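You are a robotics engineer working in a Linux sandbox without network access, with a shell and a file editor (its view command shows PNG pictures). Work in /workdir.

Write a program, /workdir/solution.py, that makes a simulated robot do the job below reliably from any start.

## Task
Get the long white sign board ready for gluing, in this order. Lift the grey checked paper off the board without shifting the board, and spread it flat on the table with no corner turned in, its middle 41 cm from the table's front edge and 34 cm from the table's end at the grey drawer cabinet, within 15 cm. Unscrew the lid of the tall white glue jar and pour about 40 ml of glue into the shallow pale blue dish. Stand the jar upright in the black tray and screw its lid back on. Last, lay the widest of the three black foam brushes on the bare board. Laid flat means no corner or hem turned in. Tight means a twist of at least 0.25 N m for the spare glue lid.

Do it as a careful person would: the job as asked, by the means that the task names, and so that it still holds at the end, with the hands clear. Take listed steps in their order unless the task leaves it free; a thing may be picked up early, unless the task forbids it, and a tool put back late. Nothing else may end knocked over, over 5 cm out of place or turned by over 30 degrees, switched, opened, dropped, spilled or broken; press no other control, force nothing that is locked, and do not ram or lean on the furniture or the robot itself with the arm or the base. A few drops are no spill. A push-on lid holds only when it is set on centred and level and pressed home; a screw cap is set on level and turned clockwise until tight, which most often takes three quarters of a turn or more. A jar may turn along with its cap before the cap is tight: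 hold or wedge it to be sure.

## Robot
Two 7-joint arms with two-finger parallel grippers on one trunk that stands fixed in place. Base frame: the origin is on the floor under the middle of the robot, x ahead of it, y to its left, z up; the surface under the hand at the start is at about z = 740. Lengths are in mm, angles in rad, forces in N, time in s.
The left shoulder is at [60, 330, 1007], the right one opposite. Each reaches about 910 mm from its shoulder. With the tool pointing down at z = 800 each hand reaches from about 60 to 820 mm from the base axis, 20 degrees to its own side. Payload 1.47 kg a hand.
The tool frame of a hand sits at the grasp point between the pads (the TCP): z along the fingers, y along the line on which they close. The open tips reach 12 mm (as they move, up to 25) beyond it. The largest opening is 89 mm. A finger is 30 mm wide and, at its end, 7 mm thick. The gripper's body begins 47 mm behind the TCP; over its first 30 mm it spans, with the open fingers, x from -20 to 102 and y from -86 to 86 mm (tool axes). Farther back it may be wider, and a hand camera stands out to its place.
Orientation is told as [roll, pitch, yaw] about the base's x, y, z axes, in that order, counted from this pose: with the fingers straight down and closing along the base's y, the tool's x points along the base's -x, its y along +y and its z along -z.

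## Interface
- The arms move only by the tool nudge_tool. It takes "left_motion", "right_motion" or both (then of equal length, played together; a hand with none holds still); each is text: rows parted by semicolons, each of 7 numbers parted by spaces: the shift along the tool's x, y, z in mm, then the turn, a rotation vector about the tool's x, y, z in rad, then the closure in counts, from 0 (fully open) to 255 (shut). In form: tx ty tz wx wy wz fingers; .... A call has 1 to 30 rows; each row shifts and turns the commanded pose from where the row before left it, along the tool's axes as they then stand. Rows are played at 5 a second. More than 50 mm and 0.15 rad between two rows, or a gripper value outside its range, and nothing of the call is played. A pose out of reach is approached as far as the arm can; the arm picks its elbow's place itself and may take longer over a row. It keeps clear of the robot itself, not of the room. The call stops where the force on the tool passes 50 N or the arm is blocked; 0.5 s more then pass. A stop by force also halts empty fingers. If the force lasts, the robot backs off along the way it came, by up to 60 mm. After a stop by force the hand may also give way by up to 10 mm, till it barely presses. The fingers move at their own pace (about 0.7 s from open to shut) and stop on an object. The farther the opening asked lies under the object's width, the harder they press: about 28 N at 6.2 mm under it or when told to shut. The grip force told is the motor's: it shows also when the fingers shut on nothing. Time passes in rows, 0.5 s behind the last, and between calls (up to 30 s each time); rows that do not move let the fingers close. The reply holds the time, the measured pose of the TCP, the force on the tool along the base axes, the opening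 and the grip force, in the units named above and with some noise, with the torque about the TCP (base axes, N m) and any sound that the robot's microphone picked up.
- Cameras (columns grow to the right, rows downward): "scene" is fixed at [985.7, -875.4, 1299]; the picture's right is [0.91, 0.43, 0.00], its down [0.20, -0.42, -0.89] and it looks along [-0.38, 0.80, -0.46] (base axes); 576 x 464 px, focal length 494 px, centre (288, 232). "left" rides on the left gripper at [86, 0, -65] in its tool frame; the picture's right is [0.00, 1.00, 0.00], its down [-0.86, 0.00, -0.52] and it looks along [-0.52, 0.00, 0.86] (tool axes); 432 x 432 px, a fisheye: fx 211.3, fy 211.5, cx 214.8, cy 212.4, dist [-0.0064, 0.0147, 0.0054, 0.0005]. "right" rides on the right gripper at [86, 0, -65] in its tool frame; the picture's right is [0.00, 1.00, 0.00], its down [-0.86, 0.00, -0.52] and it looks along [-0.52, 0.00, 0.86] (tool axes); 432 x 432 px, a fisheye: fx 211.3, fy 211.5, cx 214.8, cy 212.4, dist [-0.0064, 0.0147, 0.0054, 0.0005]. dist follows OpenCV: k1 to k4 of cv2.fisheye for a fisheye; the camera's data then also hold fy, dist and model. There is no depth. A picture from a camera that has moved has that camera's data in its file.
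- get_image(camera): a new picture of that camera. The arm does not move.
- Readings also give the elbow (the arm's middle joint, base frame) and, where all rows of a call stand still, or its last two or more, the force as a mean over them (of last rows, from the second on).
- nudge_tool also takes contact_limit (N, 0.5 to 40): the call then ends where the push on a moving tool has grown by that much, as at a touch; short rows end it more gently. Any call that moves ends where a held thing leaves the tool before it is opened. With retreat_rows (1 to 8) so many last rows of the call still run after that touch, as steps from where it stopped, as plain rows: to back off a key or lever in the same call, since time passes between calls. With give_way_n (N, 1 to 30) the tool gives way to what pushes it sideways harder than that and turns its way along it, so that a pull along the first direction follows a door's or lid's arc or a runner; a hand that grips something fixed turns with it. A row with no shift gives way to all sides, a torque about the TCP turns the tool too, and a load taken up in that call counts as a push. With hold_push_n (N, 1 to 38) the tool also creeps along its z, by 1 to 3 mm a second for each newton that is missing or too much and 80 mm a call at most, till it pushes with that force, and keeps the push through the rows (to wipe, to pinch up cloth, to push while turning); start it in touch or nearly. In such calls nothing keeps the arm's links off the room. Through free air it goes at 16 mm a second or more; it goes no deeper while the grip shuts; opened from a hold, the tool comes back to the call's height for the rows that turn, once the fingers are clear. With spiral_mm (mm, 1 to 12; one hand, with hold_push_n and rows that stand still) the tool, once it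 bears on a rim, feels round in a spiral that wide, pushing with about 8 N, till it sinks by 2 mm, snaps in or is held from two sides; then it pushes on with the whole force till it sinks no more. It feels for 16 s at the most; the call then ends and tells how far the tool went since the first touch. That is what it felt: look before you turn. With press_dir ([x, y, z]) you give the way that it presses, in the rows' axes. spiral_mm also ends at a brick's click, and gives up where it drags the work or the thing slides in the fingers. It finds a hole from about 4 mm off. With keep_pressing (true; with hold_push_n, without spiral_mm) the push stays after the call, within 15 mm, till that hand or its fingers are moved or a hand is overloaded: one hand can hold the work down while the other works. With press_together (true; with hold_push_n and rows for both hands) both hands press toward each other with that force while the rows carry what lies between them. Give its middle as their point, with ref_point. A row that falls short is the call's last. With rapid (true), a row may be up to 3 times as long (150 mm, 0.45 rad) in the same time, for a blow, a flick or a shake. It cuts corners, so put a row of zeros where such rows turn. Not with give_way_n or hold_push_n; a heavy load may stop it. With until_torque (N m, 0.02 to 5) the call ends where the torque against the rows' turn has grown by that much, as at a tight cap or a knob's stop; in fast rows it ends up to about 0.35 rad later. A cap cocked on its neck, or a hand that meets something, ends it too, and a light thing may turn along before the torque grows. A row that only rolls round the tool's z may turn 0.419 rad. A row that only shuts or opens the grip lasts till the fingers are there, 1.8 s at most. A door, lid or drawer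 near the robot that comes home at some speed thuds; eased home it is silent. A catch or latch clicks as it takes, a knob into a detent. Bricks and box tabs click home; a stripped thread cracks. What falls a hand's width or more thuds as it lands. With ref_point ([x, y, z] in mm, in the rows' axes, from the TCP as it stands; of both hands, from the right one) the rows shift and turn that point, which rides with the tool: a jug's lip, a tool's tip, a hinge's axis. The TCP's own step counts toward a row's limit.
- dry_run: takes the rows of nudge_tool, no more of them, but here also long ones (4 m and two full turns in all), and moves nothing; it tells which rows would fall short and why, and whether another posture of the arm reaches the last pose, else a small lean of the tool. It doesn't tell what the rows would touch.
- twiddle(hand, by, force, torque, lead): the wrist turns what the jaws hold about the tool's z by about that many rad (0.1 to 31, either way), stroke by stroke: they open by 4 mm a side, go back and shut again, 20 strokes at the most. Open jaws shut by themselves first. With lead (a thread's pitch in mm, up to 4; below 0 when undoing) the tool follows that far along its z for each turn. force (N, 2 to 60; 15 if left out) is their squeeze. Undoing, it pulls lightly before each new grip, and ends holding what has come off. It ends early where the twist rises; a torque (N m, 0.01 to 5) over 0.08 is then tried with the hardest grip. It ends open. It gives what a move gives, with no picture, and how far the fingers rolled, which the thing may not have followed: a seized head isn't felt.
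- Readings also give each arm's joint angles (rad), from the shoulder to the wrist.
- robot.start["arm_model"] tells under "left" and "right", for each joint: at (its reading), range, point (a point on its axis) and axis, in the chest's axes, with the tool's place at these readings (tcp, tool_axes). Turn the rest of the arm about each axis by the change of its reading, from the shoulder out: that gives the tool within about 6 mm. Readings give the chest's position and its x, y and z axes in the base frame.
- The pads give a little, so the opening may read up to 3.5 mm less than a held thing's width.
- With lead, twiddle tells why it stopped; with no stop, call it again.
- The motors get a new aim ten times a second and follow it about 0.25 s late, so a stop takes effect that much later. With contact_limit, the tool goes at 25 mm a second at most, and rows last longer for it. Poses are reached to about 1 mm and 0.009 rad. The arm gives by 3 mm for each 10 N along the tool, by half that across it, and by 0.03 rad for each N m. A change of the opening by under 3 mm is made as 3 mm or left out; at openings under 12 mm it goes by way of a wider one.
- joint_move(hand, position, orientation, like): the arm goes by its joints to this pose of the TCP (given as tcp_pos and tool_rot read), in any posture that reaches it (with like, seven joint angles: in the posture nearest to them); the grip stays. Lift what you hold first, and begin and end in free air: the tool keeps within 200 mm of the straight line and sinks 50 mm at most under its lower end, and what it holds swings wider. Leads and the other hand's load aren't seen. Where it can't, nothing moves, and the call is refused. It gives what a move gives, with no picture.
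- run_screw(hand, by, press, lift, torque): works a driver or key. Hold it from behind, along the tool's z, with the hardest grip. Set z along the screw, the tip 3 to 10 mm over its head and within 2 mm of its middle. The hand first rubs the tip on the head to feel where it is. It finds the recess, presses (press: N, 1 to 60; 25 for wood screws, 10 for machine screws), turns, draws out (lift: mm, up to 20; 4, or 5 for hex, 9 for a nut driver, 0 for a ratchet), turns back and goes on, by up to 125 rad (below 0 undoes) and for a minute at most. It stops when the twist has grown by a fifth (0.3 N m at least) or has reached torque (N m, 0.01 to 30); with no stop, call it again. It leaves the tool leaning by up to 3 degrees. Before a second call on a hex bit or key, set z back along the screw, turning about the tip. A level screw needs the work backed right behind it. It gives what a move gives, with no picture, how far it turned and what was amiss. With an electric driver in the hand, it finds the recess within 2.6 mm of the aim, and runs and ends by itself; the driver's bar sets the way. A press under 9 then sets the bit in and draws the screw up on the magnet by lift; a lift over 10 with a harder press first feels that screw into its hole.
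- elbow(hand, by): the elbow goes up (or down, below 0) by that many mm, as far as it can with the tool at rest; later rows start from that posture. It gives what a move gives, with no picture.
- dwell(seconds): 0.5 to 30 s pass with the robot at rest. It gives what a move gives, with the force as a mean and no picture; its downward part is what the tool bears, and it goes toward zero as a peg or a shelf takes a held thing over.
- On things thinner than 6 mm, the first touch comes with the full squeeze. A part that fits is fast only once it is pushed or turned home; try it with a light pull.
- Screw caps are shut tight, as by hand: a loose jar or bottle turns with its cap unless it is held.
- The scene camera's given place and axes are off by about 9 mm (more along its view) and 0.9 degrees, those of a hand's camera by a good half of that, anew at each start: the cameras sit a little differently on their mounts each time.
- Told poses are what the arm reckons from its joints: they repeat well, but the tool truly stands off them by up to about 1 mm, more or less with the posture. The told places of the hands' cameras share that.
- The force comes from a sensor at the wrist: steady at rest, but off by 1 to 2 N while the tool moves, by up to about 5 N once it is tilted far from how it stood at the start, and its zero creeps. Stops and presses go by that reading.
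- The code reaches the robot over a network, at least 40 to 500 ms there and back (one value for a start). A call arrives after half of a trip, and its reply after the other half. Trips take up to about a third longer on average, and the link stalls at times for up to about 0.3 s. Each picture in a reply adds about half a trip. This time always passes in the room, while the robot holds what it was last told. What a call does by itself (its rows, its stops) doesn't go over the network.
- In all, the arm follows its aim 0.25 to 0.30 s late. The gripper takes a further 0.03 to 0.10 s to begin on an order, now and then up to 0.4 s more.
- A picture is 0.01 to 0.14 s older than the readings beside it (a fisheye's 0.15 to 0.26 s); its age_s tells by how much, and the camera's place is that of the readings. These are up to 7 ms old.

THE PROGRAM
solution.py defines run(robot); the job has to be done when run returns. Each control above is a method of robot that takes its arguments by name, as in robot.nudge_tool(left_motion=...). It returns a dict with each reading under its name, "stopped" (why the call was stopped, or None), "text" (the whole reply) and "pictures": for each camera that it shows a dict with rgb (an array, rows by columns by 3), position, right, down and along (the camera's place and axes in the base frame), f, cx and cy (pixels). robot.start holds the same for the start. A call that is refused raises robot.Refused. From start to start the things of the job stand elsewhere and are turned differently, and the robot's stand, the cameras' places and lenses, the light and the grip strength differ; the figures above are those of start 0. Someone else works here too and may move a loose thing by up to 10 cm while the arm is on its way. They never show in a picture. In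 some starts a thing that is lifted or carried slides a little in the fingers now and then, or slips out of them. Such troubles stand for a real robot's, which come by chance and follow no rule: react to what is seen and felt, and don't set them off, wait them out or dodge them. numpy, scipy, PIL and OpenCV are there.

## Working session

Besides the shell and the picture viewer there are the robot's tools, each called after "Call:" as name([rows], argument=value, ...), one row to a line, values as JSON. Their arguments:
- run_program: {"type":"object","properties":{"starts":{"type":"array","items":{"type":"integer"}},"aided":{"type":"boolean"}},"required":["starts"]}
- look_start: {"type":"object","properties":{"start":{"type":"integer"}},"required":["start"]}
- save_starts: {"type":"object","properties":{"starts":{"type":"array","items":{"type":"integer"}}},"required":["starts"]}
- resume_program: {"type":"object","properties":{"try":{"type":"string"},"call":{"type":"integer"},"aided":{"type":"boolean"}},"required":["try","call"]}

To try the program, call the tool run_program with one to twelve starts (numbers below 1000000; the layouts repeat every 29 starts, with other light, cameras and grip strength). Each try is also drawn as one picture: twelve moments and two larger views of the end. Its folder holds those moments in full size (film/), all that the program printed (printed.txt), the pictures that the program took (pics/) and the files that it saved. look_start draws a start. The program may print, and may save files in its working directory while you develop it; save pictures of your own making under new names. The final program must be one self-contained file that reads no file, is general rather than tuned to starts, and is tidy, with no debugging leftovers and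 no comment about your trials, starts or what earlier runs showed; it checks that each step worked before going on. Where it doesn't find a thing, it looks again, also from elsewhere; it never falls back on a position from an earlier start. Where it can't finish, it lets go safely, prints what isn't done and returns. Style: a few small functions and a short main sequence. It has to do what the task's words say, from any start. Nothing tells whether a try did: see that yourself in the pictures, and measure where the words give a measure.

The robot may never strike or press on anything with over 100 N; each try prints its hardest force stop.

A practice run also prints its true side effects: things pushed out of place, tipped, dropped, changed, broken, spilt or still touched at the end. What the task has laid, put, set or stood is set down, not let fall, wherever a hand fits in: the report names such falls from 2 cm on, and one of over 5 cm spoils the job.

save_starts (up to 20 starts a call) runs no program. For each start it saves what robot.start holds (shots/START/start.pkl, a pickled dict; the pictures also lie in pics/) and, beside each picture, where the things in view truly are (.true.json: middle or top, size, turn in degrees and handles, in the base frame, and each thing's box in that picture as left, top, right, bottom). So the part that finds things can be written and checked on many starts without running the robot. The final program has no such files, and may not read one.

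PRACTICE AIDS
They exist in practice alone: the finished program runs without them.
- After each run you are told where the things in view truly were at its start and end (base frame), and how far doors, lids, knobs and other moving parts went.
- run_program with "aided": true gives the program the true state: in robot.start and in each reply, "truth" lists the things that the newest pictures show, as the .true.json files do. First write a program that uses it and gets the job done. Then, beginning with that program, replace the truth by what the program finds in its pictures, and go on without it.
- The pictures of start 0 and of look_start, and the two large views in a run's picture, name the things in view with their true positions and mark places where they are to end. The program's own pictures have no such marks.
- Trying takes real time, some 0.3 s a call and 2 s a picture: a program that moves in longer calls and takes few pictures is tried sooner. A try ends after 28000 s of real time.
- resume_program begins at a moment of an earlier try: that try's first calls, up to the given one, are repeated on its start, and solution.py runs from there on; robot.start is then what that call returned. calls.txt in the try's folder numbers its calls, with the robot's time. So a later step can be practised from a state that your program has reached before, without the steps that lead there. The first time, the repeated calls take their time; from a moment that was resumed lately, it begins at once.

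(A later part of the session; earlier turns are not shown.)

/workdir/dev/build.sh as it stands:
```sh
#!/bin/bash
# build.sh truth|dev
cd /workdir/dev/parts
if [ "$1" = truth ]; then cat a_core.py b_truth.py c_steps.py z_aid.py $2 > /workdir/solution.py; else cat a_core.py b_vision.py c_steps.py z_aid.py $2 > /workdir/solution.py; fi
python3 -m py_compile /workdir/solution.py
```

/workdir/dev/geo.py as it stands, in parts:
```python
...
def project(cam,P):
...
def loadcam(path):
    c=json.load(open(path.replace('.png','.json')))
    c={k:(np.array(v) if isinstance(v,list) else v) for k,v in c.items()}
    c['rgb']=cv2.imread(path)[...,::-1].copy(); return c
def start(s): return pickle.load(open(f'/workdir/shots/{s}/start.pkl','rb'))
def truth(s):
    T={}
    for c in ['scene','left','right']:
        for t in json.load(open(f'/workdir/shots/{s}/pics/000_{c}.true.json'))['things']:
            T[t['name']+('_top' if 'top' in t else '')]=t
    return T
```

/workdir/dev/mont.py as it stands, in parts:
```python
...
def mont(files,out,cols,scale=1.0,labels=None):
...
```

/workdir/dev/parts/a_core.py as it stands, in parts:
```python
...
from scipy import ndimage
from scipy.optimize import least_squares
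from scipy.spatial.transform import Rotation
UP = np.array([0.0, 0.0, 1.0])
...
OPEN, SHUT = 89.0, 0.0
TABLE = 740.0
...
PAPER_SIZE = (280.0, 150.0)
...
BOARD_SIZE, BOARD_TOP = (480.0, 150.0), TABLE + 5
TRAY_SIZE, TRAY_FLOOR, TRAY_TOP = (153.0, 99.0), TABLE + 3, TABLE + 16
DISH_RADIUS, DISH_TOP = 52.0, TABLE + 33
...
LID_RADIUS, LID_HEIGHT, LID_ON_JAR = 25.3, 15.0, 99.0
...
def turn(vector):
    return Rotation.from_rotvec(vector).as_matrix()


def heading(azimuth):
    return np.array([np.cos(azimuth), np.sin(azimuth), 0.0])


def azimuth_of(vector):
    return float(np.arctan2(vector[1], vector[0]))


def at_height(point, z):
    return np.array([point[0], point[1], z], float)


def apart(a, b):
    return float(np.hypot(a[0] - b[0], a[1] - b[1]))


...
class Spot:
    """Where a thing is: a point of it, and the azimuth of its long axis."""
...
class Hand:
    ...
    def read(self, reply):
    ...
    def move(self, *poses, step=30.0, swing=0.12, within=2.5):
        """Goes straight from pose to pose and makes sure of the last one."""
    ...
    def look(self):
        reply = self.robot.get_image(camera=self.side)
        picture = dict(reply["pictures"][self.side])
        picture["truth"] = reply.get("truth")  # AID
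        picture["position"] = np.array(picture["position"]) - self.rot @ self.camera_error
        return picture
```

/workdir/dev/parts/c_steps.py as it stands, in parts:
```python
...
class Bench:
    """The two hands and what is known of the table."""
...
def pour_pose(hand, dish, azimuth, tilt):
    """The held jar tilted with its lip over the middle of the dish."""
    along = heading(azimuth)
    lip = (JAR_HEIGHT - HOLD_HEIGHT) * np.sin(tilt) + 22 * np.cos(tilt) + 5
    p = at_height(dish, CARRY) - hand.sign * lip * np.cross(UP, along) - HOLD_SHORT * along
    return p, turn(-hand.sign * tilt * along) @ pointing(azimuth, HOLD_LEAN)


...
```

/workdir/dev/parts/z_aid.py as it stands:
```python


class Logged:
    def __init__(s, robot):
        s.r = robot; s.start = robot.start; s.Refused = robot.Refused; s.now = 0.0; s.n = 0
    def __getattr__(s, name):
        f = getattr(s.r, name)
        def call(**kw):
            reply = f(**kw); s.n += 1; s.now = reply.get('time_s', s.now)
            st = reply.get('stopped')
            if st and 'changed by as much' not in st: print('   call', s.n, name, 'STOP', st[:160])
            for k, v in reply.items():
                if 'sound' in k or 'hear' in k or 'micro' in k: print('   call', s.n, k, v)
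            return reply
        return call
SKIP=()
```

View /workdir/v/a.png

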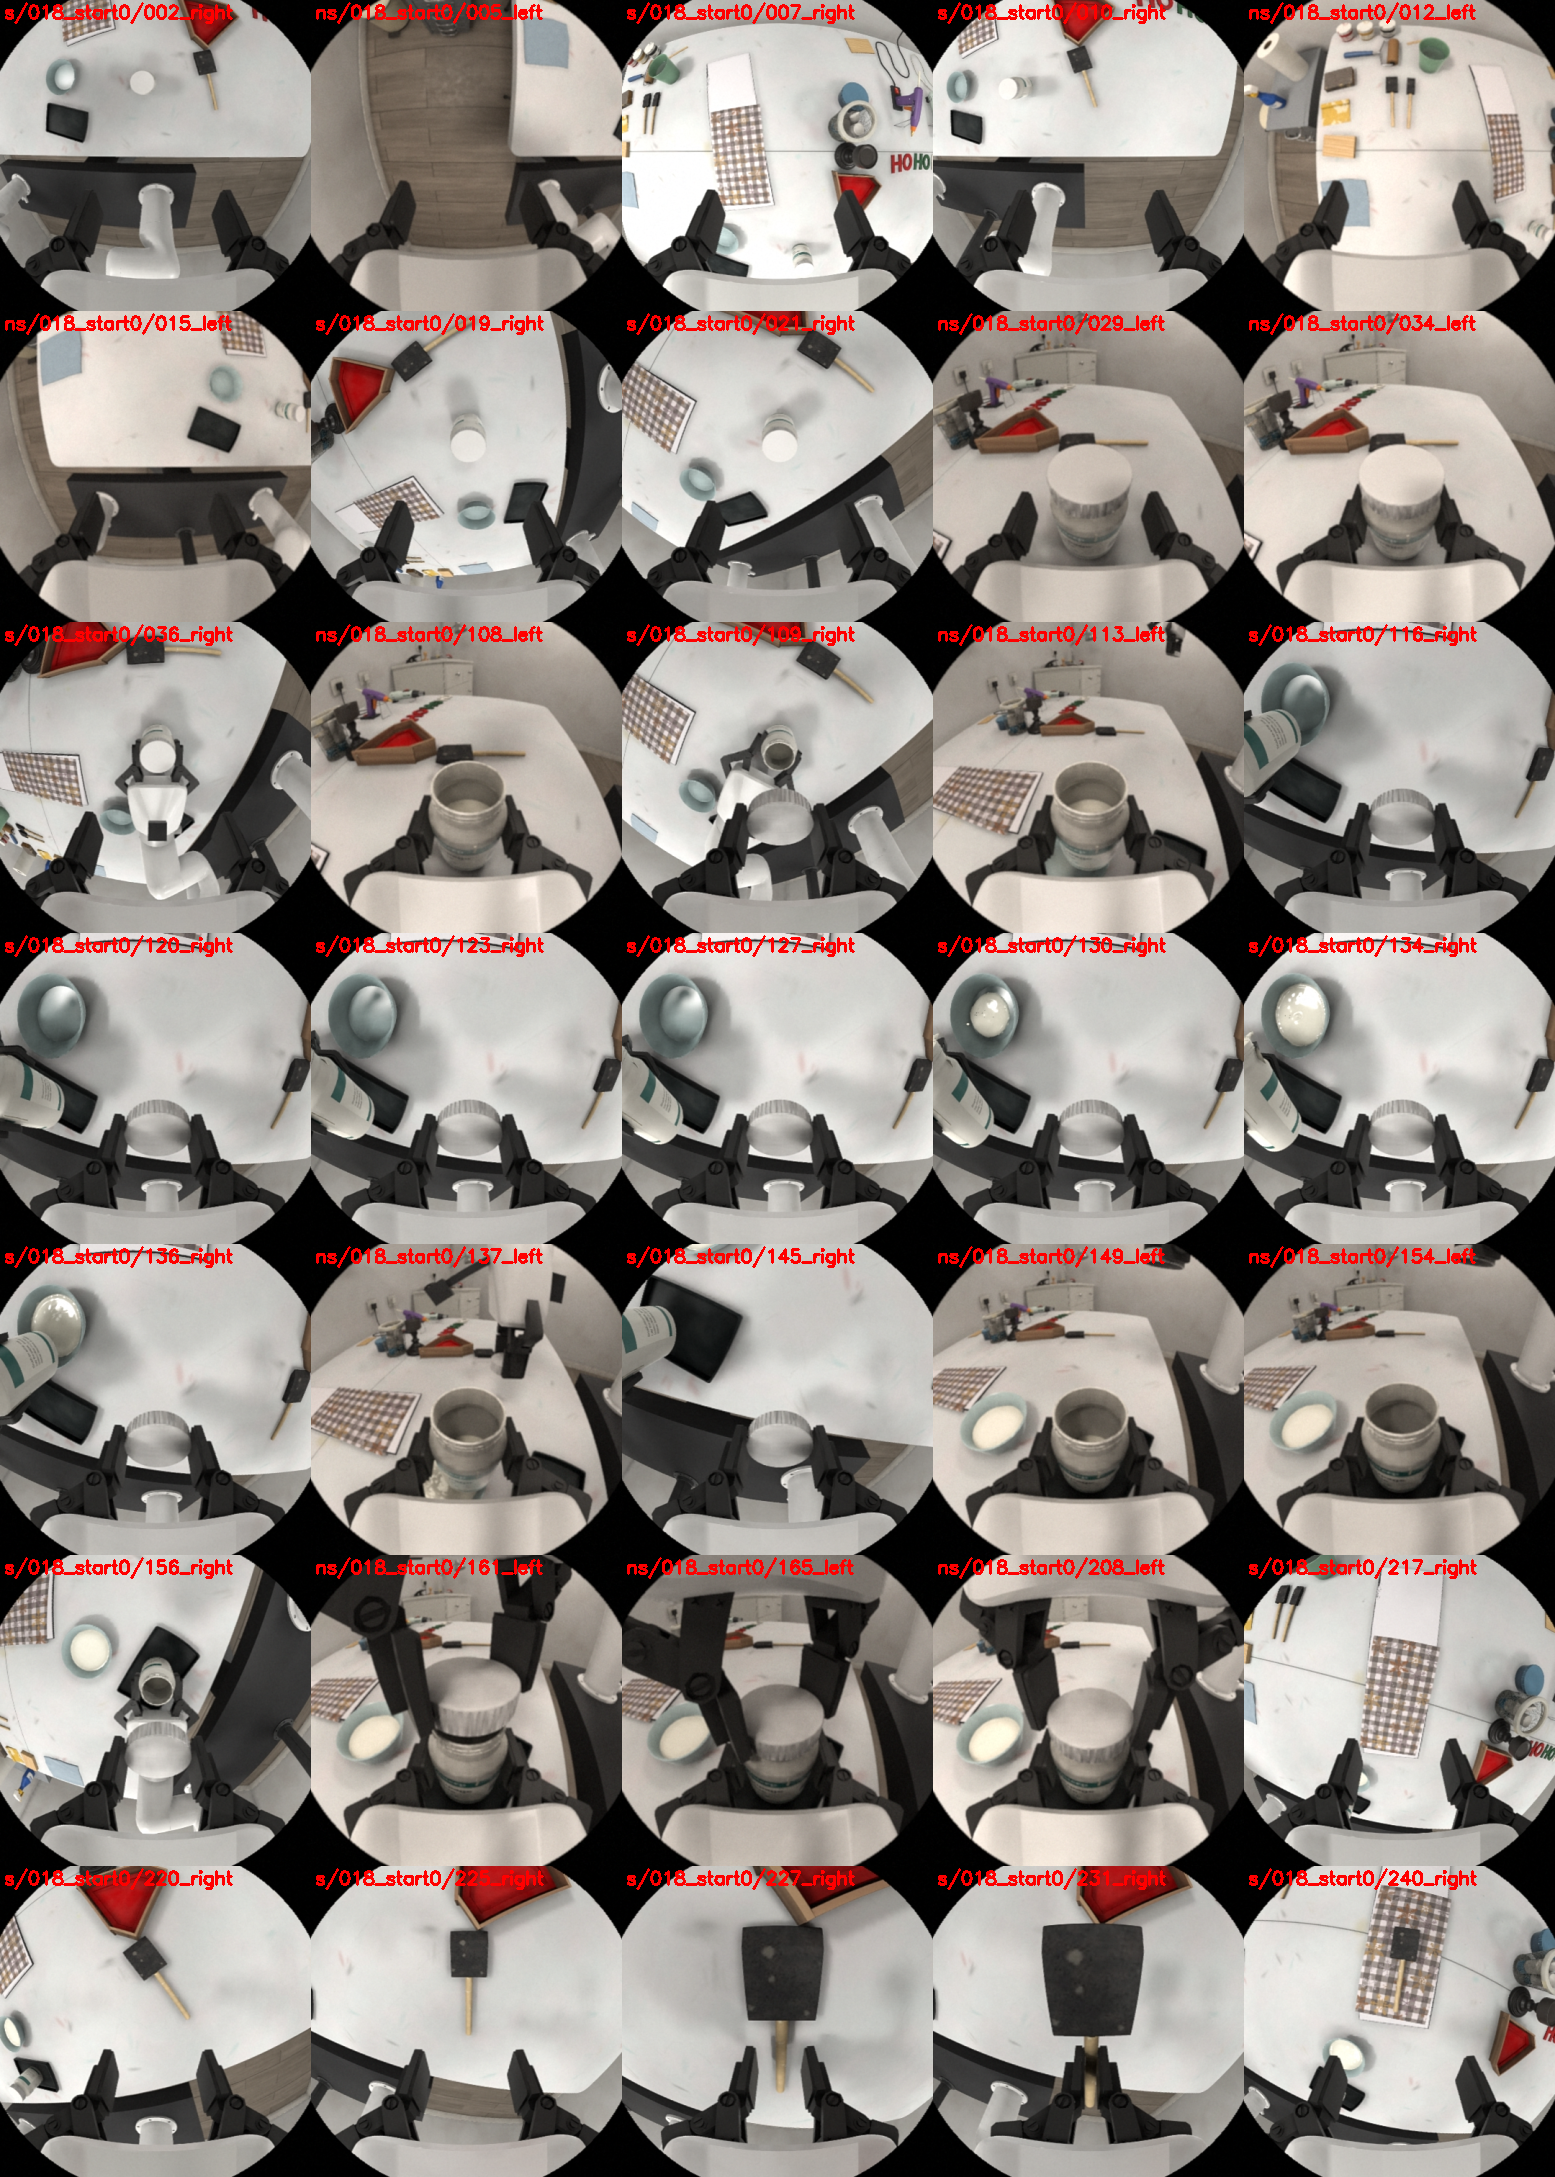

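```bash
cd /workdir; sed -n '104,122p' runs/018_start0/calls.txt | cut -c1-150; python3 - <<'E'
import sys; sys.path.insert(0,'dev')
from geo import *
s=start(0)
open('dev/parts/model0.py','w').write('\nMODEL=%r\n'%{k:s[k] for k in ('arm_model','chest position')})
E
cat > dev/parts/x_pour.py <<'E'

def run(robot):
    robot = Logged(robot); robot.start = {**robot.start, **MODEL, **robot.dwell(seconds=0.5)}
    b = Bench(robot); holder, turner = b.hands; holder.opening = turner.opening = SHUT
    dish = np.array([480., -60, 740]); azimuth = azimuth_of(holder.rot[:, 2])
    for degrees in STEPS:
        holder.move(pour_pose(holder, dish, azimuth, np.radians(degrees)), swing=0.06)
        robot.dwell(seconds=2); turner.look()
    holder.move(pour_pose(holder, dish, azimuth, 0.9), swing=0.1); robot.dwell(seconds=3); turner.look()
    side = dish + [0, 150, 0]
    holder.move(pour_pose(holder, side, azimuth, 0.9), step=15)
    holder.move(pour_pose(holder, side, azimuth, 2.0), swing=0.06); robot.dwell(seconds=8)
    holder.move(pour_pose(holder, side, azimuth, 0.9), swing=0.1)
E
cd dev/parts; (cat model0.py x_pour.py; echo 'STEPS=()') > /tmp/x.py; ../build.sh truth /tmp/x.py
```

```text
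104 184.6 s get_image
105 186.2 s nudge_tool
106 189.1 s dwell
107 189.6 s get_image
108 193.6 s nudge_tool
109 193.9 s get_image
110 194.5 s get_image
111 196.3 s nudge_tool
112 199.4 s joint_move
113 202.1 s nudge_tool
114 205.5 s joint_move
115 207.2 s nudge_tool
116 207.6 s get_image
117 209.4 s nudge_tool
118 211.3 s nudge_tool
119 213.1 s nudge_tool
120 213.5 s get_image
121 217.3 s nudge_tool
122 218.3 s nudge_tool
```

```bash
cd /workdir; sed -n '88,96p' runs/018_start0/calls.txt | cut -c1-150
```

```text
88 154.8 s nudge_tool
89 155.2 s get_image
90 158.6 s joint_move
91 160.3 s nudge_tool
92 160.7 s get_image
93 166.2 s nudge_tool
94 169.0 s dwell
95 169.4 s get_image
96 171.6 s nudge_tool
```

Call:
resume_program(try="018_start0", call=92, aided=true)

```text
start 0: the program ran to its end; ended at 189 s after 8 calls; force stops 0; side effects: spare glue jar tipped; spilled 95 ml or g; spare glue jar is still touched; spare glue jar/cap is still touched; something was spilt; picture: runs/019_start0/film.png
truly, at the start (base frame, mm): long gingham paper middle [736.0, -119.0, 745.0], its own corners [[588.0, -60.0, 745.0], [605.0, -209.0, 745.0], [884.0, -177.0, 745.0], [867.0, -28.0, 745.0]], 100% lying open; left of the table top [635.0, 170.0, 740.0], turned -90.0 degrees; spare glue jar middle [439.0, -299.0, 788.0], turned 153.0 degrees; glue dish middle [480.0, -60.0, 757.0], turned -90.0 degrees; black drip tray top [342.0, -46.0, 743.0], turned -18.0 degrees; wide foam brush middle [422.0, -481.0, 746.0], turned 18.0 degrees; long sign board middle [822.0, -104.0, 742.0], turned -80.0 degrees; spare glue lid middle [439.0, -299.0, 832.0], turned 153.0 degrees; black drip tray middle [342.0, -48.0, 748.0], turned -18.0 degrees;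 wide foam brush head middle [497.0, -457.0, 747.0]; house-shaped wooden box middle [643.0, -439.0, 758.0], turned -130.0 degrees; red house plaque middle [639.0, -443.0, 749.0], turned -130.0 degrees; black candle holder middle [737.0, -430.0, 799.0], turned -90.0 degrees; masking tape roll middle [818.0, -412.0, 849.0], turned -55.0 degrees; blue rag middle [589.0, 416.0, 743.0], its own corners [[507.0, 486.0, 743.0], [519.0, 339.0, 743.0], [665.0, 347.0, 746.0], [654.0, 494.0, 743.0]], 100% lying open
truly, at the end (base frame, mm): long gingham paper middle [736.0, -119.0, 745.0], its own corners [[588.0, -60.0, 745.0], [605.0, -209.0, 745.0], [884.0, -177.0, 745.0], [867.0, -28.0, 745.0]], 100% lying open; left of the table top [635.0, 170.0, 740.0], turned -90.0 degrees; spare glue jar middle [424.0, 75.0, 844.0], turned 144.0 degrees; glue dish middle [480.0, -60.0, 757.0], turned -90.0 degrees; black drip tray top [342.0, -46.0, 743.0], turned -18.0 degrees; wide foam brush middle [422.0, -481.0, 746.0], turned 18.0 degrees; long sign board middle [822.0, -104.0, 742.0], turned -80.0 degrees; spare glue lid middle [431.0, -208.0, 847.0], turned -143.0 degrees; black drip tray middle [342.0, -48.0, 748.0], turned -18.0 degrees; wide foam brush head middle [497.0, -457.0, 747.0]; house-shaped wooden box middle [643.0, -439.0, 758.0], turned -130.0 degrees; red house plaque middle [639.0, -443.0, 749.0], turned -130.0 degrees; blue rag middle [589.0, 416.0, 743.0], its own corners [[507.0, 486.0, 743.0], [519.0, 339.0, 743.0], [665.0, 347.0, 746.0], [654.0, 494.0, 743.0]], 100% lying open; black candle holder middle [737.0, -430.0, 799.0], turned -90.0 degrees; round foam dauber head middle [802.0, -422.0, 804.0]; short foam dauber head middle [817.0, -392.0, 793.0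]
```

```bash
cd /workdir/dev/parts; (cat model0.py x_pour.py; echo 'STEPS=(66,69,72,74,76,78)') > /tmp/x.py; ../build.sh truth /tmp/x.py
```

```text
(no output)
```

Call:
resume_program(try="018_start0", call=92, aided=true)

```text
start 0: the program ran to its end; ended at 219 s after 26 calls; force stops 0; side effects: spare glue jar tipped; spilled 62 ml or g; spare glue jar is still touched; spare glue jar/cap is still touched; something was spilt; picture: runs/020_start0/film.png
truly, at the start (base frame, mm): long gingham paper middle [736.0, -119.0, 745.0], its own corners [[588.0, -60.0, 745.0], [605.0, -209.0, 745.0], [884.0, -177.0, 745.0], [867.0, -28.0, 745.0]], 100% lying open; left of the table top [635.0, 170.0, 740.0], turned -90.0 degrees; spare glue jar middle [439.0, -299.0, 788.0], turned 153.0 degrees; glue dish middle [480.0, -60.0, 757.0], turned -90.0 degrees; black drip tray top [342.0, -46.0, 743.0], turned -18.0 degrees; wide foam brush middle [422.0, -481.0, 746.0], turned 18.0 degrees; long sign board middle [822.0, -104.0, 742.0], turned -80.0 degrees; spare glue lid middle [439.0, -299.0, 832.0], turned 153.0 degrees; black drip tray middle [342.0, -48.0, 748.0], turned -18.0 degrees; wide foam brush head middle [497.0, -457.0, 747.0]; house-shaped wooden box middle [643.0, -439.0, 758.0], turned -130.0 degrees; red house plaque middle [639.0, -443.0, 749.0], turned -130.0 degrees; black candle holder middle [737.0, -430.0, 799.0], turned -90.0 degrees; masking tape roll middle [818.0, -412.0, 849.0], turned -55.0 degrees; blue rag middle [589.0, 416.0, 743.0], its own corners [[507.0, 486.0, 743.0], [519.0, 339.0, 743.0], [665.0, 347.0, 746.0], [654.0, 494.0, 743.0]], 100% lying open
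truly, at the end (base frame, mm): long gingham paper middle [736.0, -119.0, 745.0], its own corners [[588.0, -60.0, 745.0], [605.0, -209.0, 745.0], [884.0, -177.0, 745.0], [867.0, -28.0, 745.0]], 100% lying open; left of the table top [635.0, 170.0, 740.0], turned -90.0 degrees; spare glue jar middle [425.0, 75.0, 845.0], turned 141.0 degrees; glue dish middle [480.0, -60.0, 757.0], turned -90.0 degrees; black drip tray top [342.0, -46.0, 743.0], turned -18.0 degrees; wide foam brush middle [422.0, -481.0, 746.0], turned 18.0 degrees; long sign board middle [822.0, -104.0, 742.0], turned -80.0 degrees; spare glue lid middle [431.0, -208.0, 847.0], turned -142.0 degrees; black drip tray middle [342.0, -48.0, 748.0], turned -18.0 degrees; wide foam brush head middle [497.0, -457.0, 747.0]; house-shaped wooden box middle [643.0, -439.0, 758.0], turned -130.0 degrees; red house plaque middle [639.0, -443.0, 749.0], turned -130.0 degrees; blue rag middle [589.0, 416.0, 743.0], its own corners [[507.0, 486.0, 743.0], [519.0, 339.0, 743.0], [665.0, 347.0, 746.0], [654.0, 494.0, 743.0]], 100% lying open; black candle holder middle [737.0, -430.0, 799.0], turned -90.0 degrees; round foam dauber head middle [802.0, -422.0, 804.0]; short foam dauber head middle [817.0, -392.0, 793.0]
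```

```bash
cd /workdir/dev/parts; (cat model0.py x_pour.py; echo 'STEPS=(76,78,80,82,84)') > /tmp/x.py; ../build.sh truth /tmp/x.py
```

```text
(no output)
```

Call:
resume_program(try="018_start0", call=92, aided=true)

```text
start 0: the program ran to its end; ended at 216 s after 23 calls; force stops 0; side effects: spare glue jar tipped; spilled 38 ml or g; spare glue jar is still touched; spare glue jar/cap is still touched; something was spilt; picture: runs/021_start0/film.png
truly, at the start (base frame, mm): long gingham paper middle [736.0, -119.0, 745.0], its own corners [[588.0, -60.0, 745.0], [605.0, -209.0, 745.0], [884.0, -177.0, 745.0], [867.0, -28.0, 745.0]], 100% lying open; left of the table top [635.0, 170.0, 740.0], turned -90.0 degrees; spare glue jar middle [439.0, -299.0, 788.0], turned 153.0 degrees; glue dish middle [480.0, -60.0, 757.0], turned -90.0 degrees; black drip tray top [342.0, -46.0, 743.0], turned -18.0 degrees; wide foam brush middle [422.0, -481.0, 746.0], turned 18.0 degrees; long sign board middle [822.0, -104.0, 742.0], turned -80.0 degrees; spare glue lid middle [439.0, -299.0, 832.0], turned 153.0 degrees; black drip tray middle [342.0, -48.0, 748.0], turned -18.0 degrees; wide foam brush head middle [497.0, -457.0, 747.0]; house-shaped wooden box middle [643.0, -439.0, 758.0], turned -130.0 degrees; red house plaque middle [639.0, -443.0, 749.0], turned -130.0 degrees; black candle holder middle [737.0, -430.0, 799.0], turned -90.0 degrees; masking tape roll middle [818.0, -412.0, 849.0], turned -55.0 degrees; blue rag middle [589.0, 416.0, 743.0], its own corners [[507.0, 486.0, 743.0], [519.0, 339.0, 743.0], [665.0, 347.0, 746.0], [654.0, 494.0, 743.0]], 100% lying open
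truly, at the end (base frame, mm): long gingham paper middle [736.0, -119.0, 745.0], its own corners [[588.0, -60.0, 745.0], [605.0, -209.0, 745.0], [884.0, -177.0, 745.0], [867.0, -28.0, 745.0]], 100% lying open; left of the table top [635.0, 170.0, 740.0], turned -90.0 degrees; spare glue jar middle [426.0, 76.0, 845.0], turned 140.0 degrees; glue dish middle [480.0, -60.0, 757.0], turned -90.0 degrees; black drip tray top [342.0, -46.0, 743.0], turned -18.0 degrees; wide foam brush middle [422.0, -481.0, 746.0], turned 18.0 degrees; long sign board middle [822.0, -104.0, 742.0], turned -80.0 degrees; spare glue lid middle [431.0, -208.0, 847.0], turned -142.0 degrees; black drip tray middle [342.0, -48.0, 748.0], turned -18.0 degrees; wide foam brush head middle [497.0, -457.0, 747.0]; house-shaped wooden box middle [643.0, -439.0, 758.0], turned -130.0 degrees; red house plaque middle [639.0, -443.0, 749.0], turned -130.0 degrees; blue rag middle [589.0, 416.0, 743.0], its own corners [[507.0, 486.0, 743.0], [519.0, 339.0, 743.0], [665.0, 347.0, 746.0], [654.0, 494.0, 743.0]], 100% lying open; black candle holder middle [737.0, -430.0, 799.0], turned -90.0 degrees; round foam dauber head middle [802.0, -422.0, 804.0]; short foam dauber head middle [817.0, -392.0, 793.0]
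```

```bash
cd /workdir; cat > dev/dishv.py <<'E'
import sys,glob; sys.path.insert(0,'/workdir/dev')
from geo import *; from mont import mont
ims=[];lab=[]
for f in sorted(glob.glob('runs/020_start0/pics/*right.png'))+sorted(glob.glob('runs/021_start0/pics/*right.png')):
    c=loadcam(f); uv=project(c,np.array([480,-60,765.])); u,v=uv.astype(int)
    im=cv2.resize(c['rgb'][max(v-70,0):v+70,max(u-65,0):u+65],None,fx=2.3,fy=2.3,interpolation=cv2.INTER_CUBIC); ims.append(im[...,::-1].copy()); lab.append(f[5:8]+f[-14:-10])
mont(ims,'v/a.png',5,1,lab)
E
python3 dev/dishv.py
```

```text
(no output)
```

View /workdir/v/a.png

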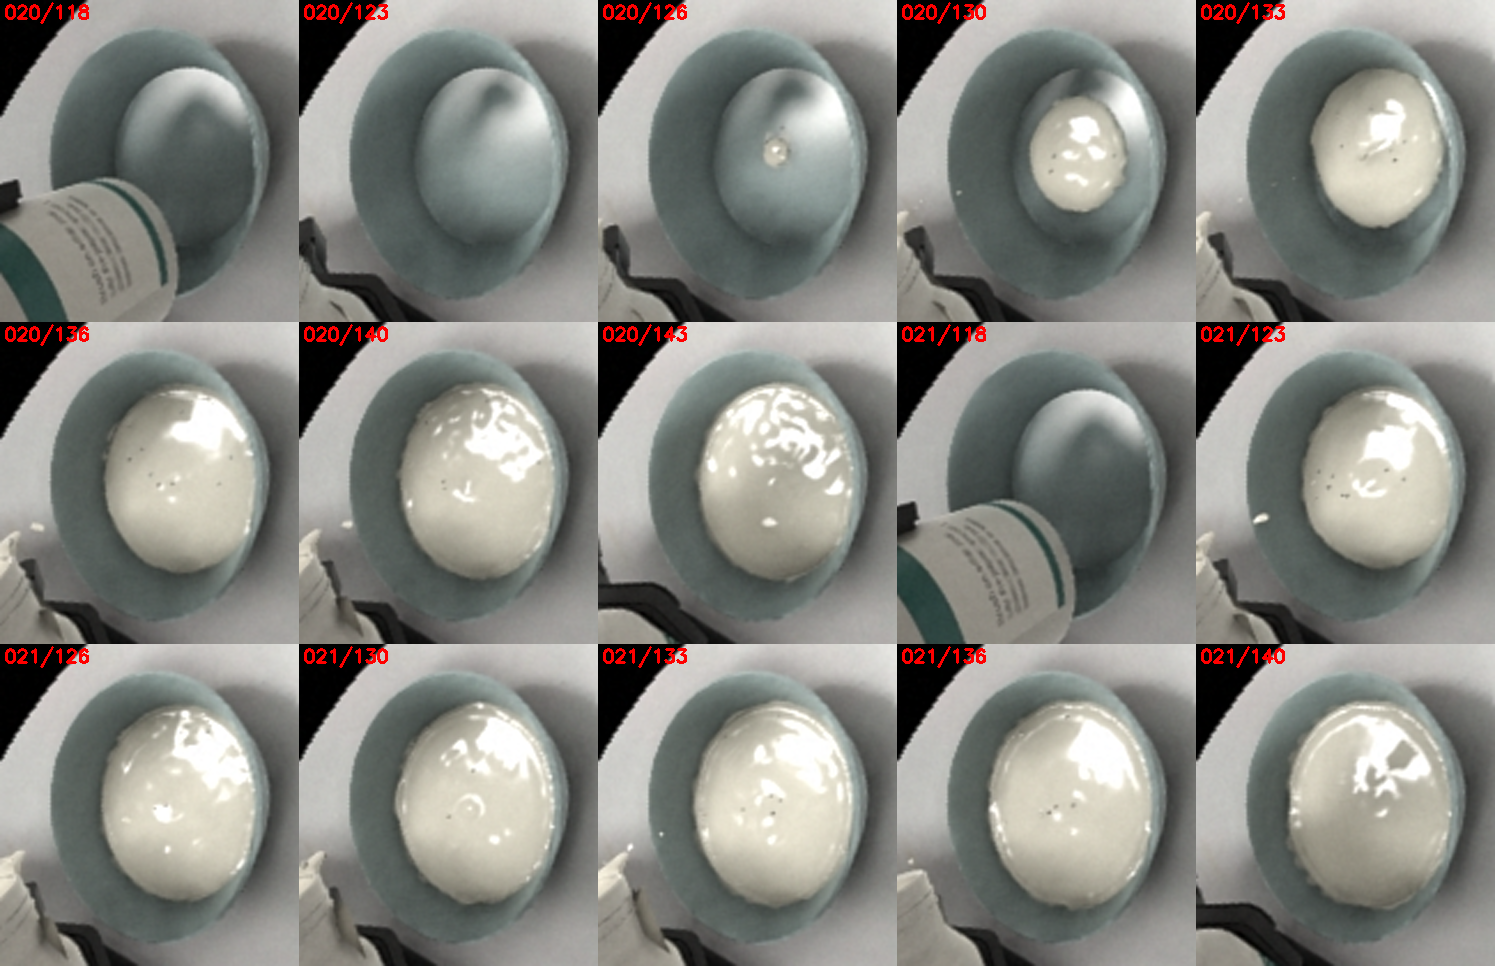

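```bash
cd /workdir; cat > dev/light.py <<'E'
import sys; sys.path.insert(0,'/workdir/dev')
from geo import *; from mont import mont
rows=[]
for s in range(40):
    for c in ('left','right'):
        p=start(s)['pictures'][c]; im=p['rgb'].astype(float)[40:240,70:360]; g=im.mean(2)
        m=(g>np.percentile(g,50))&(g<np.percentile(g,90)); w=im[m].mean(0)
        hp=g-cv2.GaussianBlur(g,(0,0),2)
        rows.append((s,c,w.mean(),w[0]/w[1],w[2]/w[1],(im.max(2)>=252).mean(),1.48*np.median(abs(hp[m]))))
a=np.array([r[2:] for r in rows]); print(np.round(np.percentile(a,[0,10,50,90,100],axis=0),3))
pick=[]
for k,sg in ((0,1),(0,-1),(1,1),(1,-1),(3,-1),(4,-1)):
    for i in np.argsort(sg*a[:,k]):
        if i not in pick and rows[i][1]=='right': pick.append(i); break
    for i in np.argsort(sg*a[:,k]):
        if i not in pick: pick.append(i); break
mont([start(rows[i][0])['pictures'][rows[i][1]]['rgb'][:330,:,::-1].copy() for i in pick],'v/a.png',4,0.9,['%d %s'%rows[i][:2] for i in pick])
E
python3 dev/light.py
```

```text
[[1.61748e+02 8.91000e-01 8.79000e-01 0.00000e+00 6.65000e-01]
 [1.75100e+02 9.64000e-01 9.53000e-01 0.00000e+00 7.19000e-01]
 [1.94876e+02 1.00300e+00 9.96000e-01 0.00000e+00 1.16400e+00]
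 [2.22279e+02 1.05800e+00 1.03300e+00 1.00000e-03 1.97000e+00]
 [2.53214e+02 1.22700e+00 1.07600e+00 7.22000e-01 2.36000e+00]]
```

View /workdir/v/a.png

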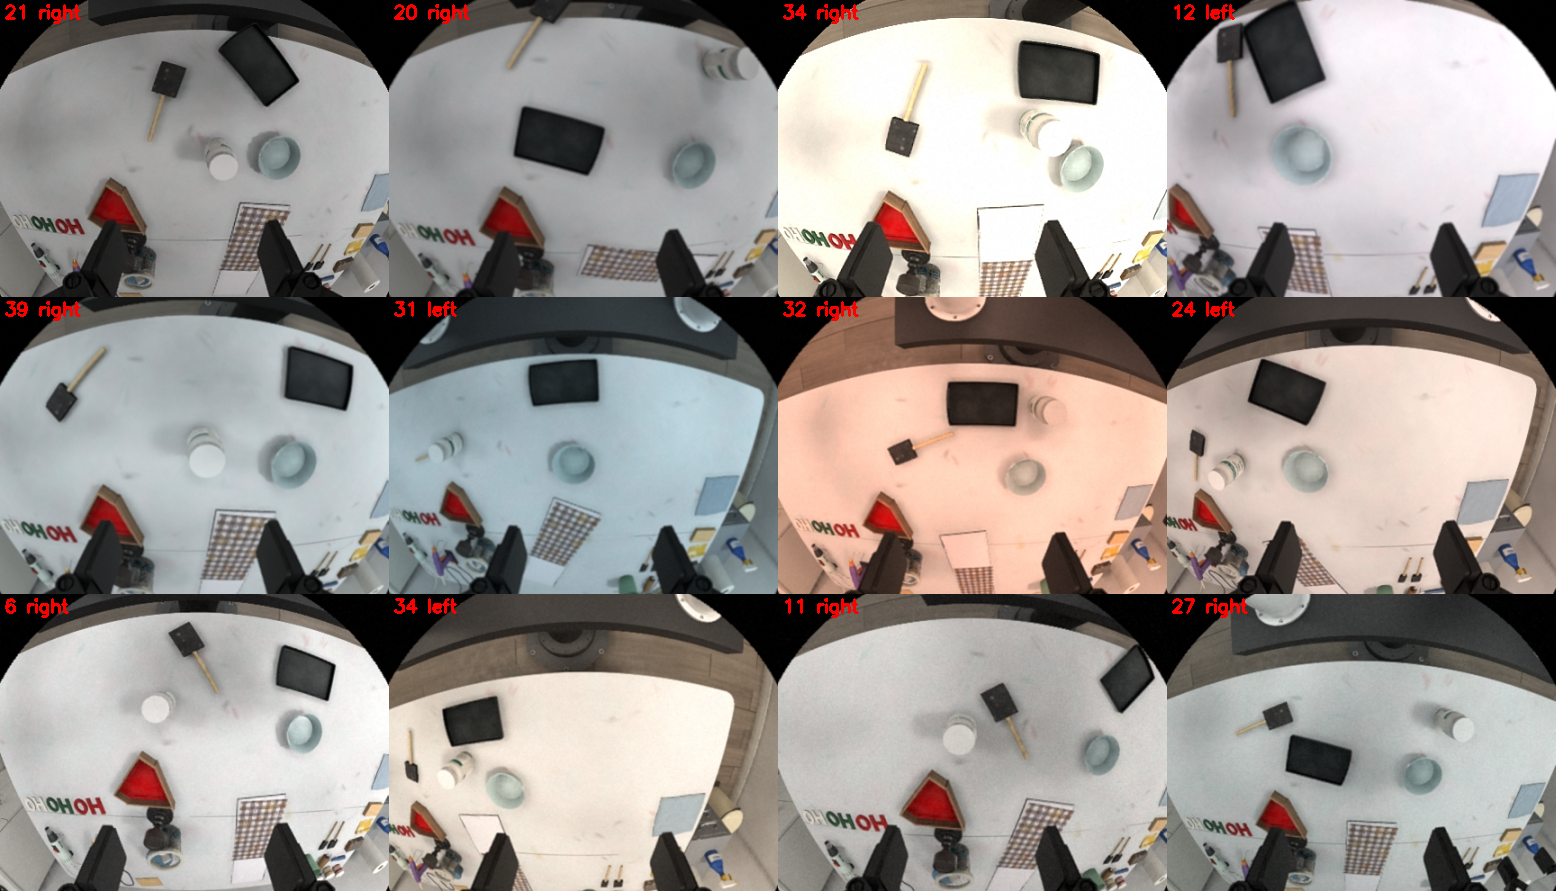

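```bash
cd /workdir/dev/parts; cat > b_vision.py <<'E'


# ---------------------------------------------------------------- pictures

FREE_ROWS = 240


def project(picture, points):
    """The pixels (column, row) at which a hand camera's picture shows points."""
    rays = points - picture["position"]
    x, y, z = (rays @ np.array(picture[axis]) for axis in ("right", "down", "along"))
    off = np.hypot(x, y).clip(1e-9)
    angle = np.arctan2(off, z)
    scale = angle * (1 + sum(k * angle ** (2 * n + 2) for n, k in enumerate(picture["dist"]))) / off
    return picture["cx"] + picture["f"] * scale * x, picture["cy"] + picture["fy"] * scale * y


def colours(picture, points, rows=FREE_ROWS):
    """The colours at a sheet of points, with the table's white as 1; NaN where the picture does not show them."""
    if "balanced" not in picture:
        rgb = picture["rgb"].astype(np.float32)
        part = rgb[30:FREE_ROWS, 50:-50].reshape(-1, 3)
        grey = part.mean(1)
        sound = part[(grey > 0.6 * np.percentile(grey, 92)) & (part.max(1) < 250)]
        cast = np.median(sound / sound.mean(1, keepdims=True), axis=0) if len(sound) > 200 else np.ones(3)
        white = np.percentile(grey, 88)
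        picture["balanced"] = np.minimum(rgb / cast, 254 / cast.max()).astype(np.float32) / min(white, 254 / cast.max())
    u, v = project(picture, points)
    seen = cv2.remap(picture["balanced"], u.astype(np.float32), v.astype(np.float32), cv2.INTER_LINEAR)
    hidden = (v < 1) | (v > rows) | (u < 1) | (u > picture["rgb"].shape[1] - 2) | (np.hypot(u - picture["cx"], v - picture["cy"]) > 232)
    rays = points - picture["position"]
    rays /= np.linalg.norm(rays, axis=-1, keepdims=True)
    for centre, radius in picture.get("in_front", ()):
        hidden |= np.linalg.norm(np.cross(rays, centre - picture["position"]), axis=-1) < radius
    seen[hidden] = np.nan
    return seen


def warmth(rgb):
    return (rgb[..., 0] - rgb[..., 2]) / (rgb[..., 0] + rgb[..., 2] + 0.2)


def teal(rgb):
    return (rgb[..., 1] + rgb[..., 2] - 2 * rgb[..., 0]) / (rgb[..., 1] + rgb[..., 2] + 2 * rgb[..., 0] + 0.4)


def ramp(values, none, full):
    return np.clip((values - none) / (full - none), 0, 1)


class Plan:
    """The pictures put together as a map of the level z, each place taken from the steepest view of it."""

    def __init__(self, pictures, near, z, cell):
        low, high = ([130, -800], [1250, 1050]) if near is None else (near[0][:2] - near[1], near[0][:2] + near[1])
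        self.low, self.cell = np.array(low, float), cell
        self.x, self.y = np.meshgrid(np.arange(low[0], high[0], cell), np.arange(low[1], high[1], cell), indexing="ij")
        points = np.stack([self.x, self.y, np.full_like(self.x, z)], -1)
        self.rgb, nearest = np.ones(points.shape, np.float32), np.full(self.x.shape, np.inf)
        for picture in pictures:
            seen = colours(picture, points)
            distance = np.linalg.norm(points - picture["position"], axis=-1)
            better = np.isfinite(seen[..., 0]) & (distance < nearest) & (distance < 2.4 * (picture["position"][2] - z))
            self.rgb[better], nearest[better] = seen[better], distance[better]
        self.known = np.isfinite(nearest)
        self.light = self.rgb.mean(2)

    def blur(self, image, mm):
        return cv2.GaussianBlur(image.astype(np.float32), (0, 0), mm / self.cell)

    def best(self, pattern, azimuths, least):
        """Where a pattern fits best, if its score reaches least.

        The pattern lists (weight, map, points): each adds the map's mean over the points, given along and across.
        """
        known = self.known.astype(np.float32)
        size = int(max(np.linalg.norm(points, axis=1).max() for _, _, points in pattern) / self.cell) + 1
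        found = []
        for azimuth in azimuths:
            score = 0
            for weight, image, points in pattern:
                kernel = np.zeros((2 * size + 1,) * 2, np.float32)
                np.add.at(kernel, tuple(np.round(points @ turn(-azimuth * UP)[:2, :2] / self.cell + size).astype(int).T), 1 / len(points))
                total, share = (cv2.filter2D(np.float32(a), -1, kernel, borderType=cv2.BORDER_CONSTANT) for a in (image * known, known))
                score = score + weight * total / share.clip(0.6 if weight > 0 else 0.2)
            cell = np.unravel_index(score.argmax(), score.shape)
            found.append((score[cell], self.x[cell], self.y[cell], 100 * azimuth))

        def misfit(guess):
            total = 0
            for weight, image, points in pattern:
                cells = ((points @ turn(-guess[2] / 100 * UP)[:2, :2] + guess[:2] - self.low) / self.cell).T
                values, share = (ndimage.map_coordinates(a, cells, order=1).mean() for a in (image * known, known))
                total -= weight * values / max(share, 0.6 if weight > 0 else 0.2)
            return total

        guess = np.array(max(found)[1:])
        fit = minimize(misfit, guess, method="Nelder-Mead", options={"initial_simplex": guess + 4 * np.eye(4, 3), "xatol": 0.2})
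        self.score = -fit.fun  # AID
        SCORES.append(self.score)  # AID
        return Spot(at_height(fit.x, TABLE), fit.x[2] / 100) if -fit.fun >= least else None


SCORES = []  # AID


def patch(along, across, step=2.0):
    """The points of a rectangle, from its bounds along and across."""
    axes = [np.linspace(low, high, int((high - low) / step) + 1) for low, high in (along, across)]
    return np.stack(np.meshgrid(*axes), -1).reshape(-1, 2)


def frame(size, inner, outer, step=2.0):
    """The points that lie between inner and outer outside the edge of a rectangle."""
    half = np.array(size) / 2
    points = patch((-half[0] - outer, half[0] + outer), (-half[1] - outer, half[1] + outer), step)
    return points[(np.abs(points) - half).max(1) >= inner]


def ring(inner, outer, step=2.0):
    points = patch((-outer, outer), (-outer, outer), step)
    radii = np.linalg.norm(points, axis=1)
    return points[(radii >= inner) & (radii <= outer)]


def fit_circle(picture, centre, radius, measure, reach, sign=0, free_height=False, rows=FREE_ROWS):
    """Fits a level circle to the edge near it where measure(colour) changes; sign is that of the change outward.

    Gives the circle's centre and the share of it that shows as an edge.
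    """
    normals = np.array([heading(azimuth) for azimuth in np.linspace(0, 2 * np.pi, 90, endpoint=False)])
    for span in (reach, reach / 2, 2.0):
        offsets = np.arange(-span - 1.5, span + 1.51, 0.25)
        profiles = measure(colours(picture, centre + normals[:, None] * (radius + offsets)[:, None], rows))
        profiles = ndimage.gaussian_filter1d(profiles, 1.0, axis=0, mode="wrap")
        slopes = ndimage.gaussian_filter1d(profiles, 3.0, axis=1, order=1, mode="nearest")
        slopes = np.nan_to_num(sign * slopes if sign else np.abs(slopes))[:, 6:-6]
        edges = centre + normals * (radius + offsets[6:-6][slopes.argmax(1)])[:, None]
        weights = np.sqrt(slopes.max(1).clip(0, 0.004) / 0.004)

        def misses(guess):
            z = guess[2] if free_height else centre[2]
            moved = edges + (edges - picture["position"]) * (z - centre[2]) / (centre[2] - picture["position"][2])
            return np.linalg.norm(moved[:, :2] - guess[:2], axis=1) - radius

        fit = least_squares(lambda guess: weights * misses(guess), centre, loss="cauchy", f_scale=span / 5).x
        share = np.mean((np.abs(misses(fit)) < 1.0) & (weights > 0.6))
        centre = fit if free_height else at_height(fit, centre[2])
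    return centre, share


# ---------------------------------------------------------------- finding things

def around(spot, radius):
    return spot and (spot.point, radius)


def find_paper(pictures, near=None):
    plan = Plan(pictures, around(near, 300), BOARD_TOP, 3.0)
    mean = plan.blur(plan.light, 9)
    grain = np.sqrt(plan.blur((plan.light - plan.blur(plan.light, 5)) ** 2, 9)) / mean.clip(0.1)
    checked = ramp(grain, 0.025, 0.055) * ramp(mean, 0.22, 0.35) * ramp(plan.blur(np.abs(warmth(plan.rgb)), 9), 0.2, 0.12)
    dim = ramp(mean / cv2.dilate(mean, np.ones((75, 75))), 0.93, 0.75) * checked
    inside = patch((-PAPER_SIZE[0] / 2, PAPER_SIZE[0] / 2), (-PAPER_SIZE[1] / 2, PAPER_SIZE[1] / 2), 4)
    return plan.best([(1, dim, inside), (-0.5, dim, frame(PAPER_SIZE, 2, 24, 4))], np.arange(0, np.pi, 0.13), 0.5)


def find_tray(pictures, near=None):
    plan = Plan(pictures, around(near, 230), TRAY_TOP - 4, 2.5)
    dark = ramp(plan.light, 0.55, 0.3)
    inside = patch((-TRAY_SIZE[0] / 2, TRAY_SIZE[0] / 2), (-TRAY_SIZE[1] / 2, TRAY_SIZE[1] / 2), 3)
    black = dark * ramp(np.abs(warmth(plan.rgb)), 0.15, 0.08)
    return plan.best([(1, black, inside), (-0.6, dark, frame(TRAY_SIZE, 2, 16, 3))], np.arange(0, np.pi, 0.13), 0.6)


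def find_dish(pictures, near=None):
    plan = Plan(pictures, around(near, 200), DISH_TOP, 2.5)
    blue = ramp(plan.blur(teal(plan.rgb), 2), 0.015, 0.045)
    return plan.best([(1, blue, ring(DISH_RADIUS - 12, DISH_RADIUS)), (-1, blue, ring(DISH_RADIUS + 2, DISH_RADIUS + 16))], [0.0], 0.5)


def find_brush(pictures, near=None, surface=TABLE):
    """The brush with a head of the widest kind: its neck, and the azimuth from handle to head."""
    plan = Plan(pictures, around(near, 230), surface + 8, 2.5)
    dark = ramp(plan.light, 0.6, 0.4) * ramp(warmth(plan.rgb), 0.12, 0.07)
    wood = ramp(warmth(plan.rgb), 0.04, 0.12) * ramp(plan.light, 0.3, 0.45)
    flanks = [patch(*bounds, 2.5) for way in (-1, 1) for bounds in (((-90, -8), sorted((11 * way, 19 * way))), ((6, 56), sorted((27 * way, 36 * way))))]
    rims = np.vstack([patch((4, 60), sorted((17 * way, 23 * way)), 2.5) for way in (-1, 1)])
    pattern = [(0.5, wood, patch((-96, 0), (-3, 3))), (-0.5, wood, np.vstack(flanks[::2])), (0.25, dark, patch((0, 62), (-14, 14), 2.5)),
               (0.25, dark, rims), (-0.1, dark, np.vstack(flanks[1::2] + [patch((-14, -3), (-24, 24))]))]
    return plan.best(pattern, np.arange(0, 2 * np.pi, 0.1), 0.6)


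def lid_likeness(plan):
    """For each place of the plan, how much it looks like the middle of the plain white lid."""
    light = plan.blur(plan.light, 1.2)
    slope = np.stack(np.gradient(light, plan.cell), -1) * ndimage.binary_erosion(plan.known, iterations=3)[..., None]
    steep = np.linalg.norm(slope, axis=-1)
    axis = np.arange(-16, 17) * plan.cell
    offsets = np.stack(np.meshgrid(axis, axis, indexing="ij"), -1)
    radii = np.linalg.norm(offsets, axis=-1).clip(1e-6)

    def mean(image, where, factor=1.0):
        return cv2.filter2D(np.float32(image), -1, np.float32(factor * where / where.sum()))

    rim, face = np.abs(radii - LID_RADIUS) < 1.8, radii < LID_RADIUS - 6
    edge = -sum(mean(slope[..., k] / (steep + 0.006), rim, offsets[..., k] / radii) for k in (0, 1))
    flaws = ramp(steep, 0.004, 0.02) + ramp(light, 0.8, 0.6) + ramp(np.abs(plan.blur(teal(plan.rgb), 3)), 0.015, 0.04)
    in_dish = mean(ramp(teal(plan.rgb), 0.02, 0.045), np.abs(radii - LID_RADIUS - 6) < 3)
    return edge - mean(flaws, face) - 0.5 * in_dish, mean(plan.known, radii < LID_RADIUS + 4) > 0.97


def find_lid(pictures, near=None, top=TABLE + LID_ON_JAR):
    """The jar's lid with its top at that height."""
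    plans = [Plan([picture], around(near, 170), top, 2.2) for picture in pictures]
    scores, shown = map(np.array, zip(*map(lid_likeness, plans)))
    score = (scores * shown).sum(0) / np.sqrt(shown.sum(0).clip(1))
    cell = np.unravel_index(score.argmax(), score.shape)
    SCORES.append(score[cell])  # AID
    if score[cell] < 0.25:
        return None
    centre = np.array([plans[0].x[cell], plans[0].y[cell], top])
    if len(pictures) == 1:
        centre = fit_circle(pictures[0], centre, LID_RADIUS, lambda rgb: rgb.mean(-1), 4.0, -1)[0]
    return Spot(at_height(centre, TABLE))
E
sed -i 's/from scipy.optimize import least_squares/from scipy.optimize import least_squares, minimize/' a_core.py
cat > ../vis.py <<'E'
import sys,time,glob; sys.path.insert(0,'/workdir/dev')
from geo import start,truth,loadcam; from mont import mont
exec(open('/workdir/dev/parts/a_core.py').read()+open('/workdir/dev/parts/b_vision.py').read())
np.set_printoptions(linewidth=200,suppress=True,precision=2)
def true_spots(s):
    T=truth(s%29 if s>=40 else s); o={}
    c=np.array(T['long gingham paper']['own_corners']); e=max([c[1]-c[0],c[2]-c[1]],key=np.linalg.norm); o['paper']=Spot(c.mean(0),azimuth_of(e))
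    for k,n,x in (('board','long sign board',np.pi/2),('tray','black drip tray',np.pi/2),('dish','glue dish',0),('jar','spare glue jar',0)):
        o[k]=Spot(at_height(T[n]['centre'],TABLE),np.radians(T[n]['yaw'])+x)
    t=T['wide foam brush']; a=np.radians(t['yaw']); o['brush']=Spot(at_height(t['centre'],TABLE)+45*heading(a),a)
    g=T['left of the table_top']['top']; o['corner']=Spot(np.array([g[0]-410,g[1]+340,TABLE]))
    return o
def pic(p):
    p=dict(p); p['position']=np.array(p['position'],float); return p
def err(name,f,t):
    if f is None: return 999,9
    per={'brush':2*np.pi,'dish':1e-9,'jar':1e-9}.get(name,np.pi)
    return apart(f.point,t.point),abs((f.azimuth-t.azimuth+per/2)%per-per/2)
E
cat > ../t1.py <<'E'
from vis import *
for name,f in (('tray',find_tray),('dish',find_dish),('brush',find_brush),('jar',find_lid)):
    if len(sys.argv)>1 and name not in sys.argv: continue
    out=[]; t0=time.time()
    for s in range(40):
        T=true_spots(s)[name]; P=[pic(start(s)['pictures'][c]) for c in ('left','right')]
        for c,p in zip('lr',P):
            u,v=project(p,T.point+[0,0,95*(name=='jar')])
            if not(35<v<205 and np.hypot(u-215,v-212)<175): continue
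            r=f([p],Spot(T.point+[40,-30,0])); out.append((s,c,*err(name,r,T),SCORES[-1]))
    a=np.array([o[2:] for o in out]); print(name,len(out),'%.2fs'%((time.time()-t0)/len(out)),'err',np.percentile(a[:,0],[50,90,100]),'ang',np.percentile(a[:,1],[50,90,100]),'score',np.percentile(a[:,2],[0,10,50,100]))
    print('  bad',[(o[0],o[1],round(o[2]),round(float(o[4]),2)) for o in out if o[2]>16 or o[3]>0.1])
E
cd ..; python3 t1.py
```

```text
tray 50 0.31s err [ 5.61  8.76 14.96] ang [0.01 0.03 0.04] score [0.8  0.82 0.92 0.98]
  bad []
dish 74 0.05s err [ 6.47 10.51 17.97] ang [0. 0. 0.] score [0.58 0.7  0.78 0.91]
  bad [(34, 'r', 18, 0.7)]
brush 42 1.34s err [  7.9   13.32 999.  ] ang [0.01 0.01 9.  ] score [0.3  0.94 0.97 0.98]
  bad [(31, 'l', 999, 0.3)]
jar 48 0.04s err [  5.82  11.81 154.41] ang [0. 0. 0.] score [0.31 0.48 0.7  0.9 ]
  bad [(25, 'r', 154, 0.37), (31, 'l', 19, 0.54), (32, 'r', 56, 0.34)]
```

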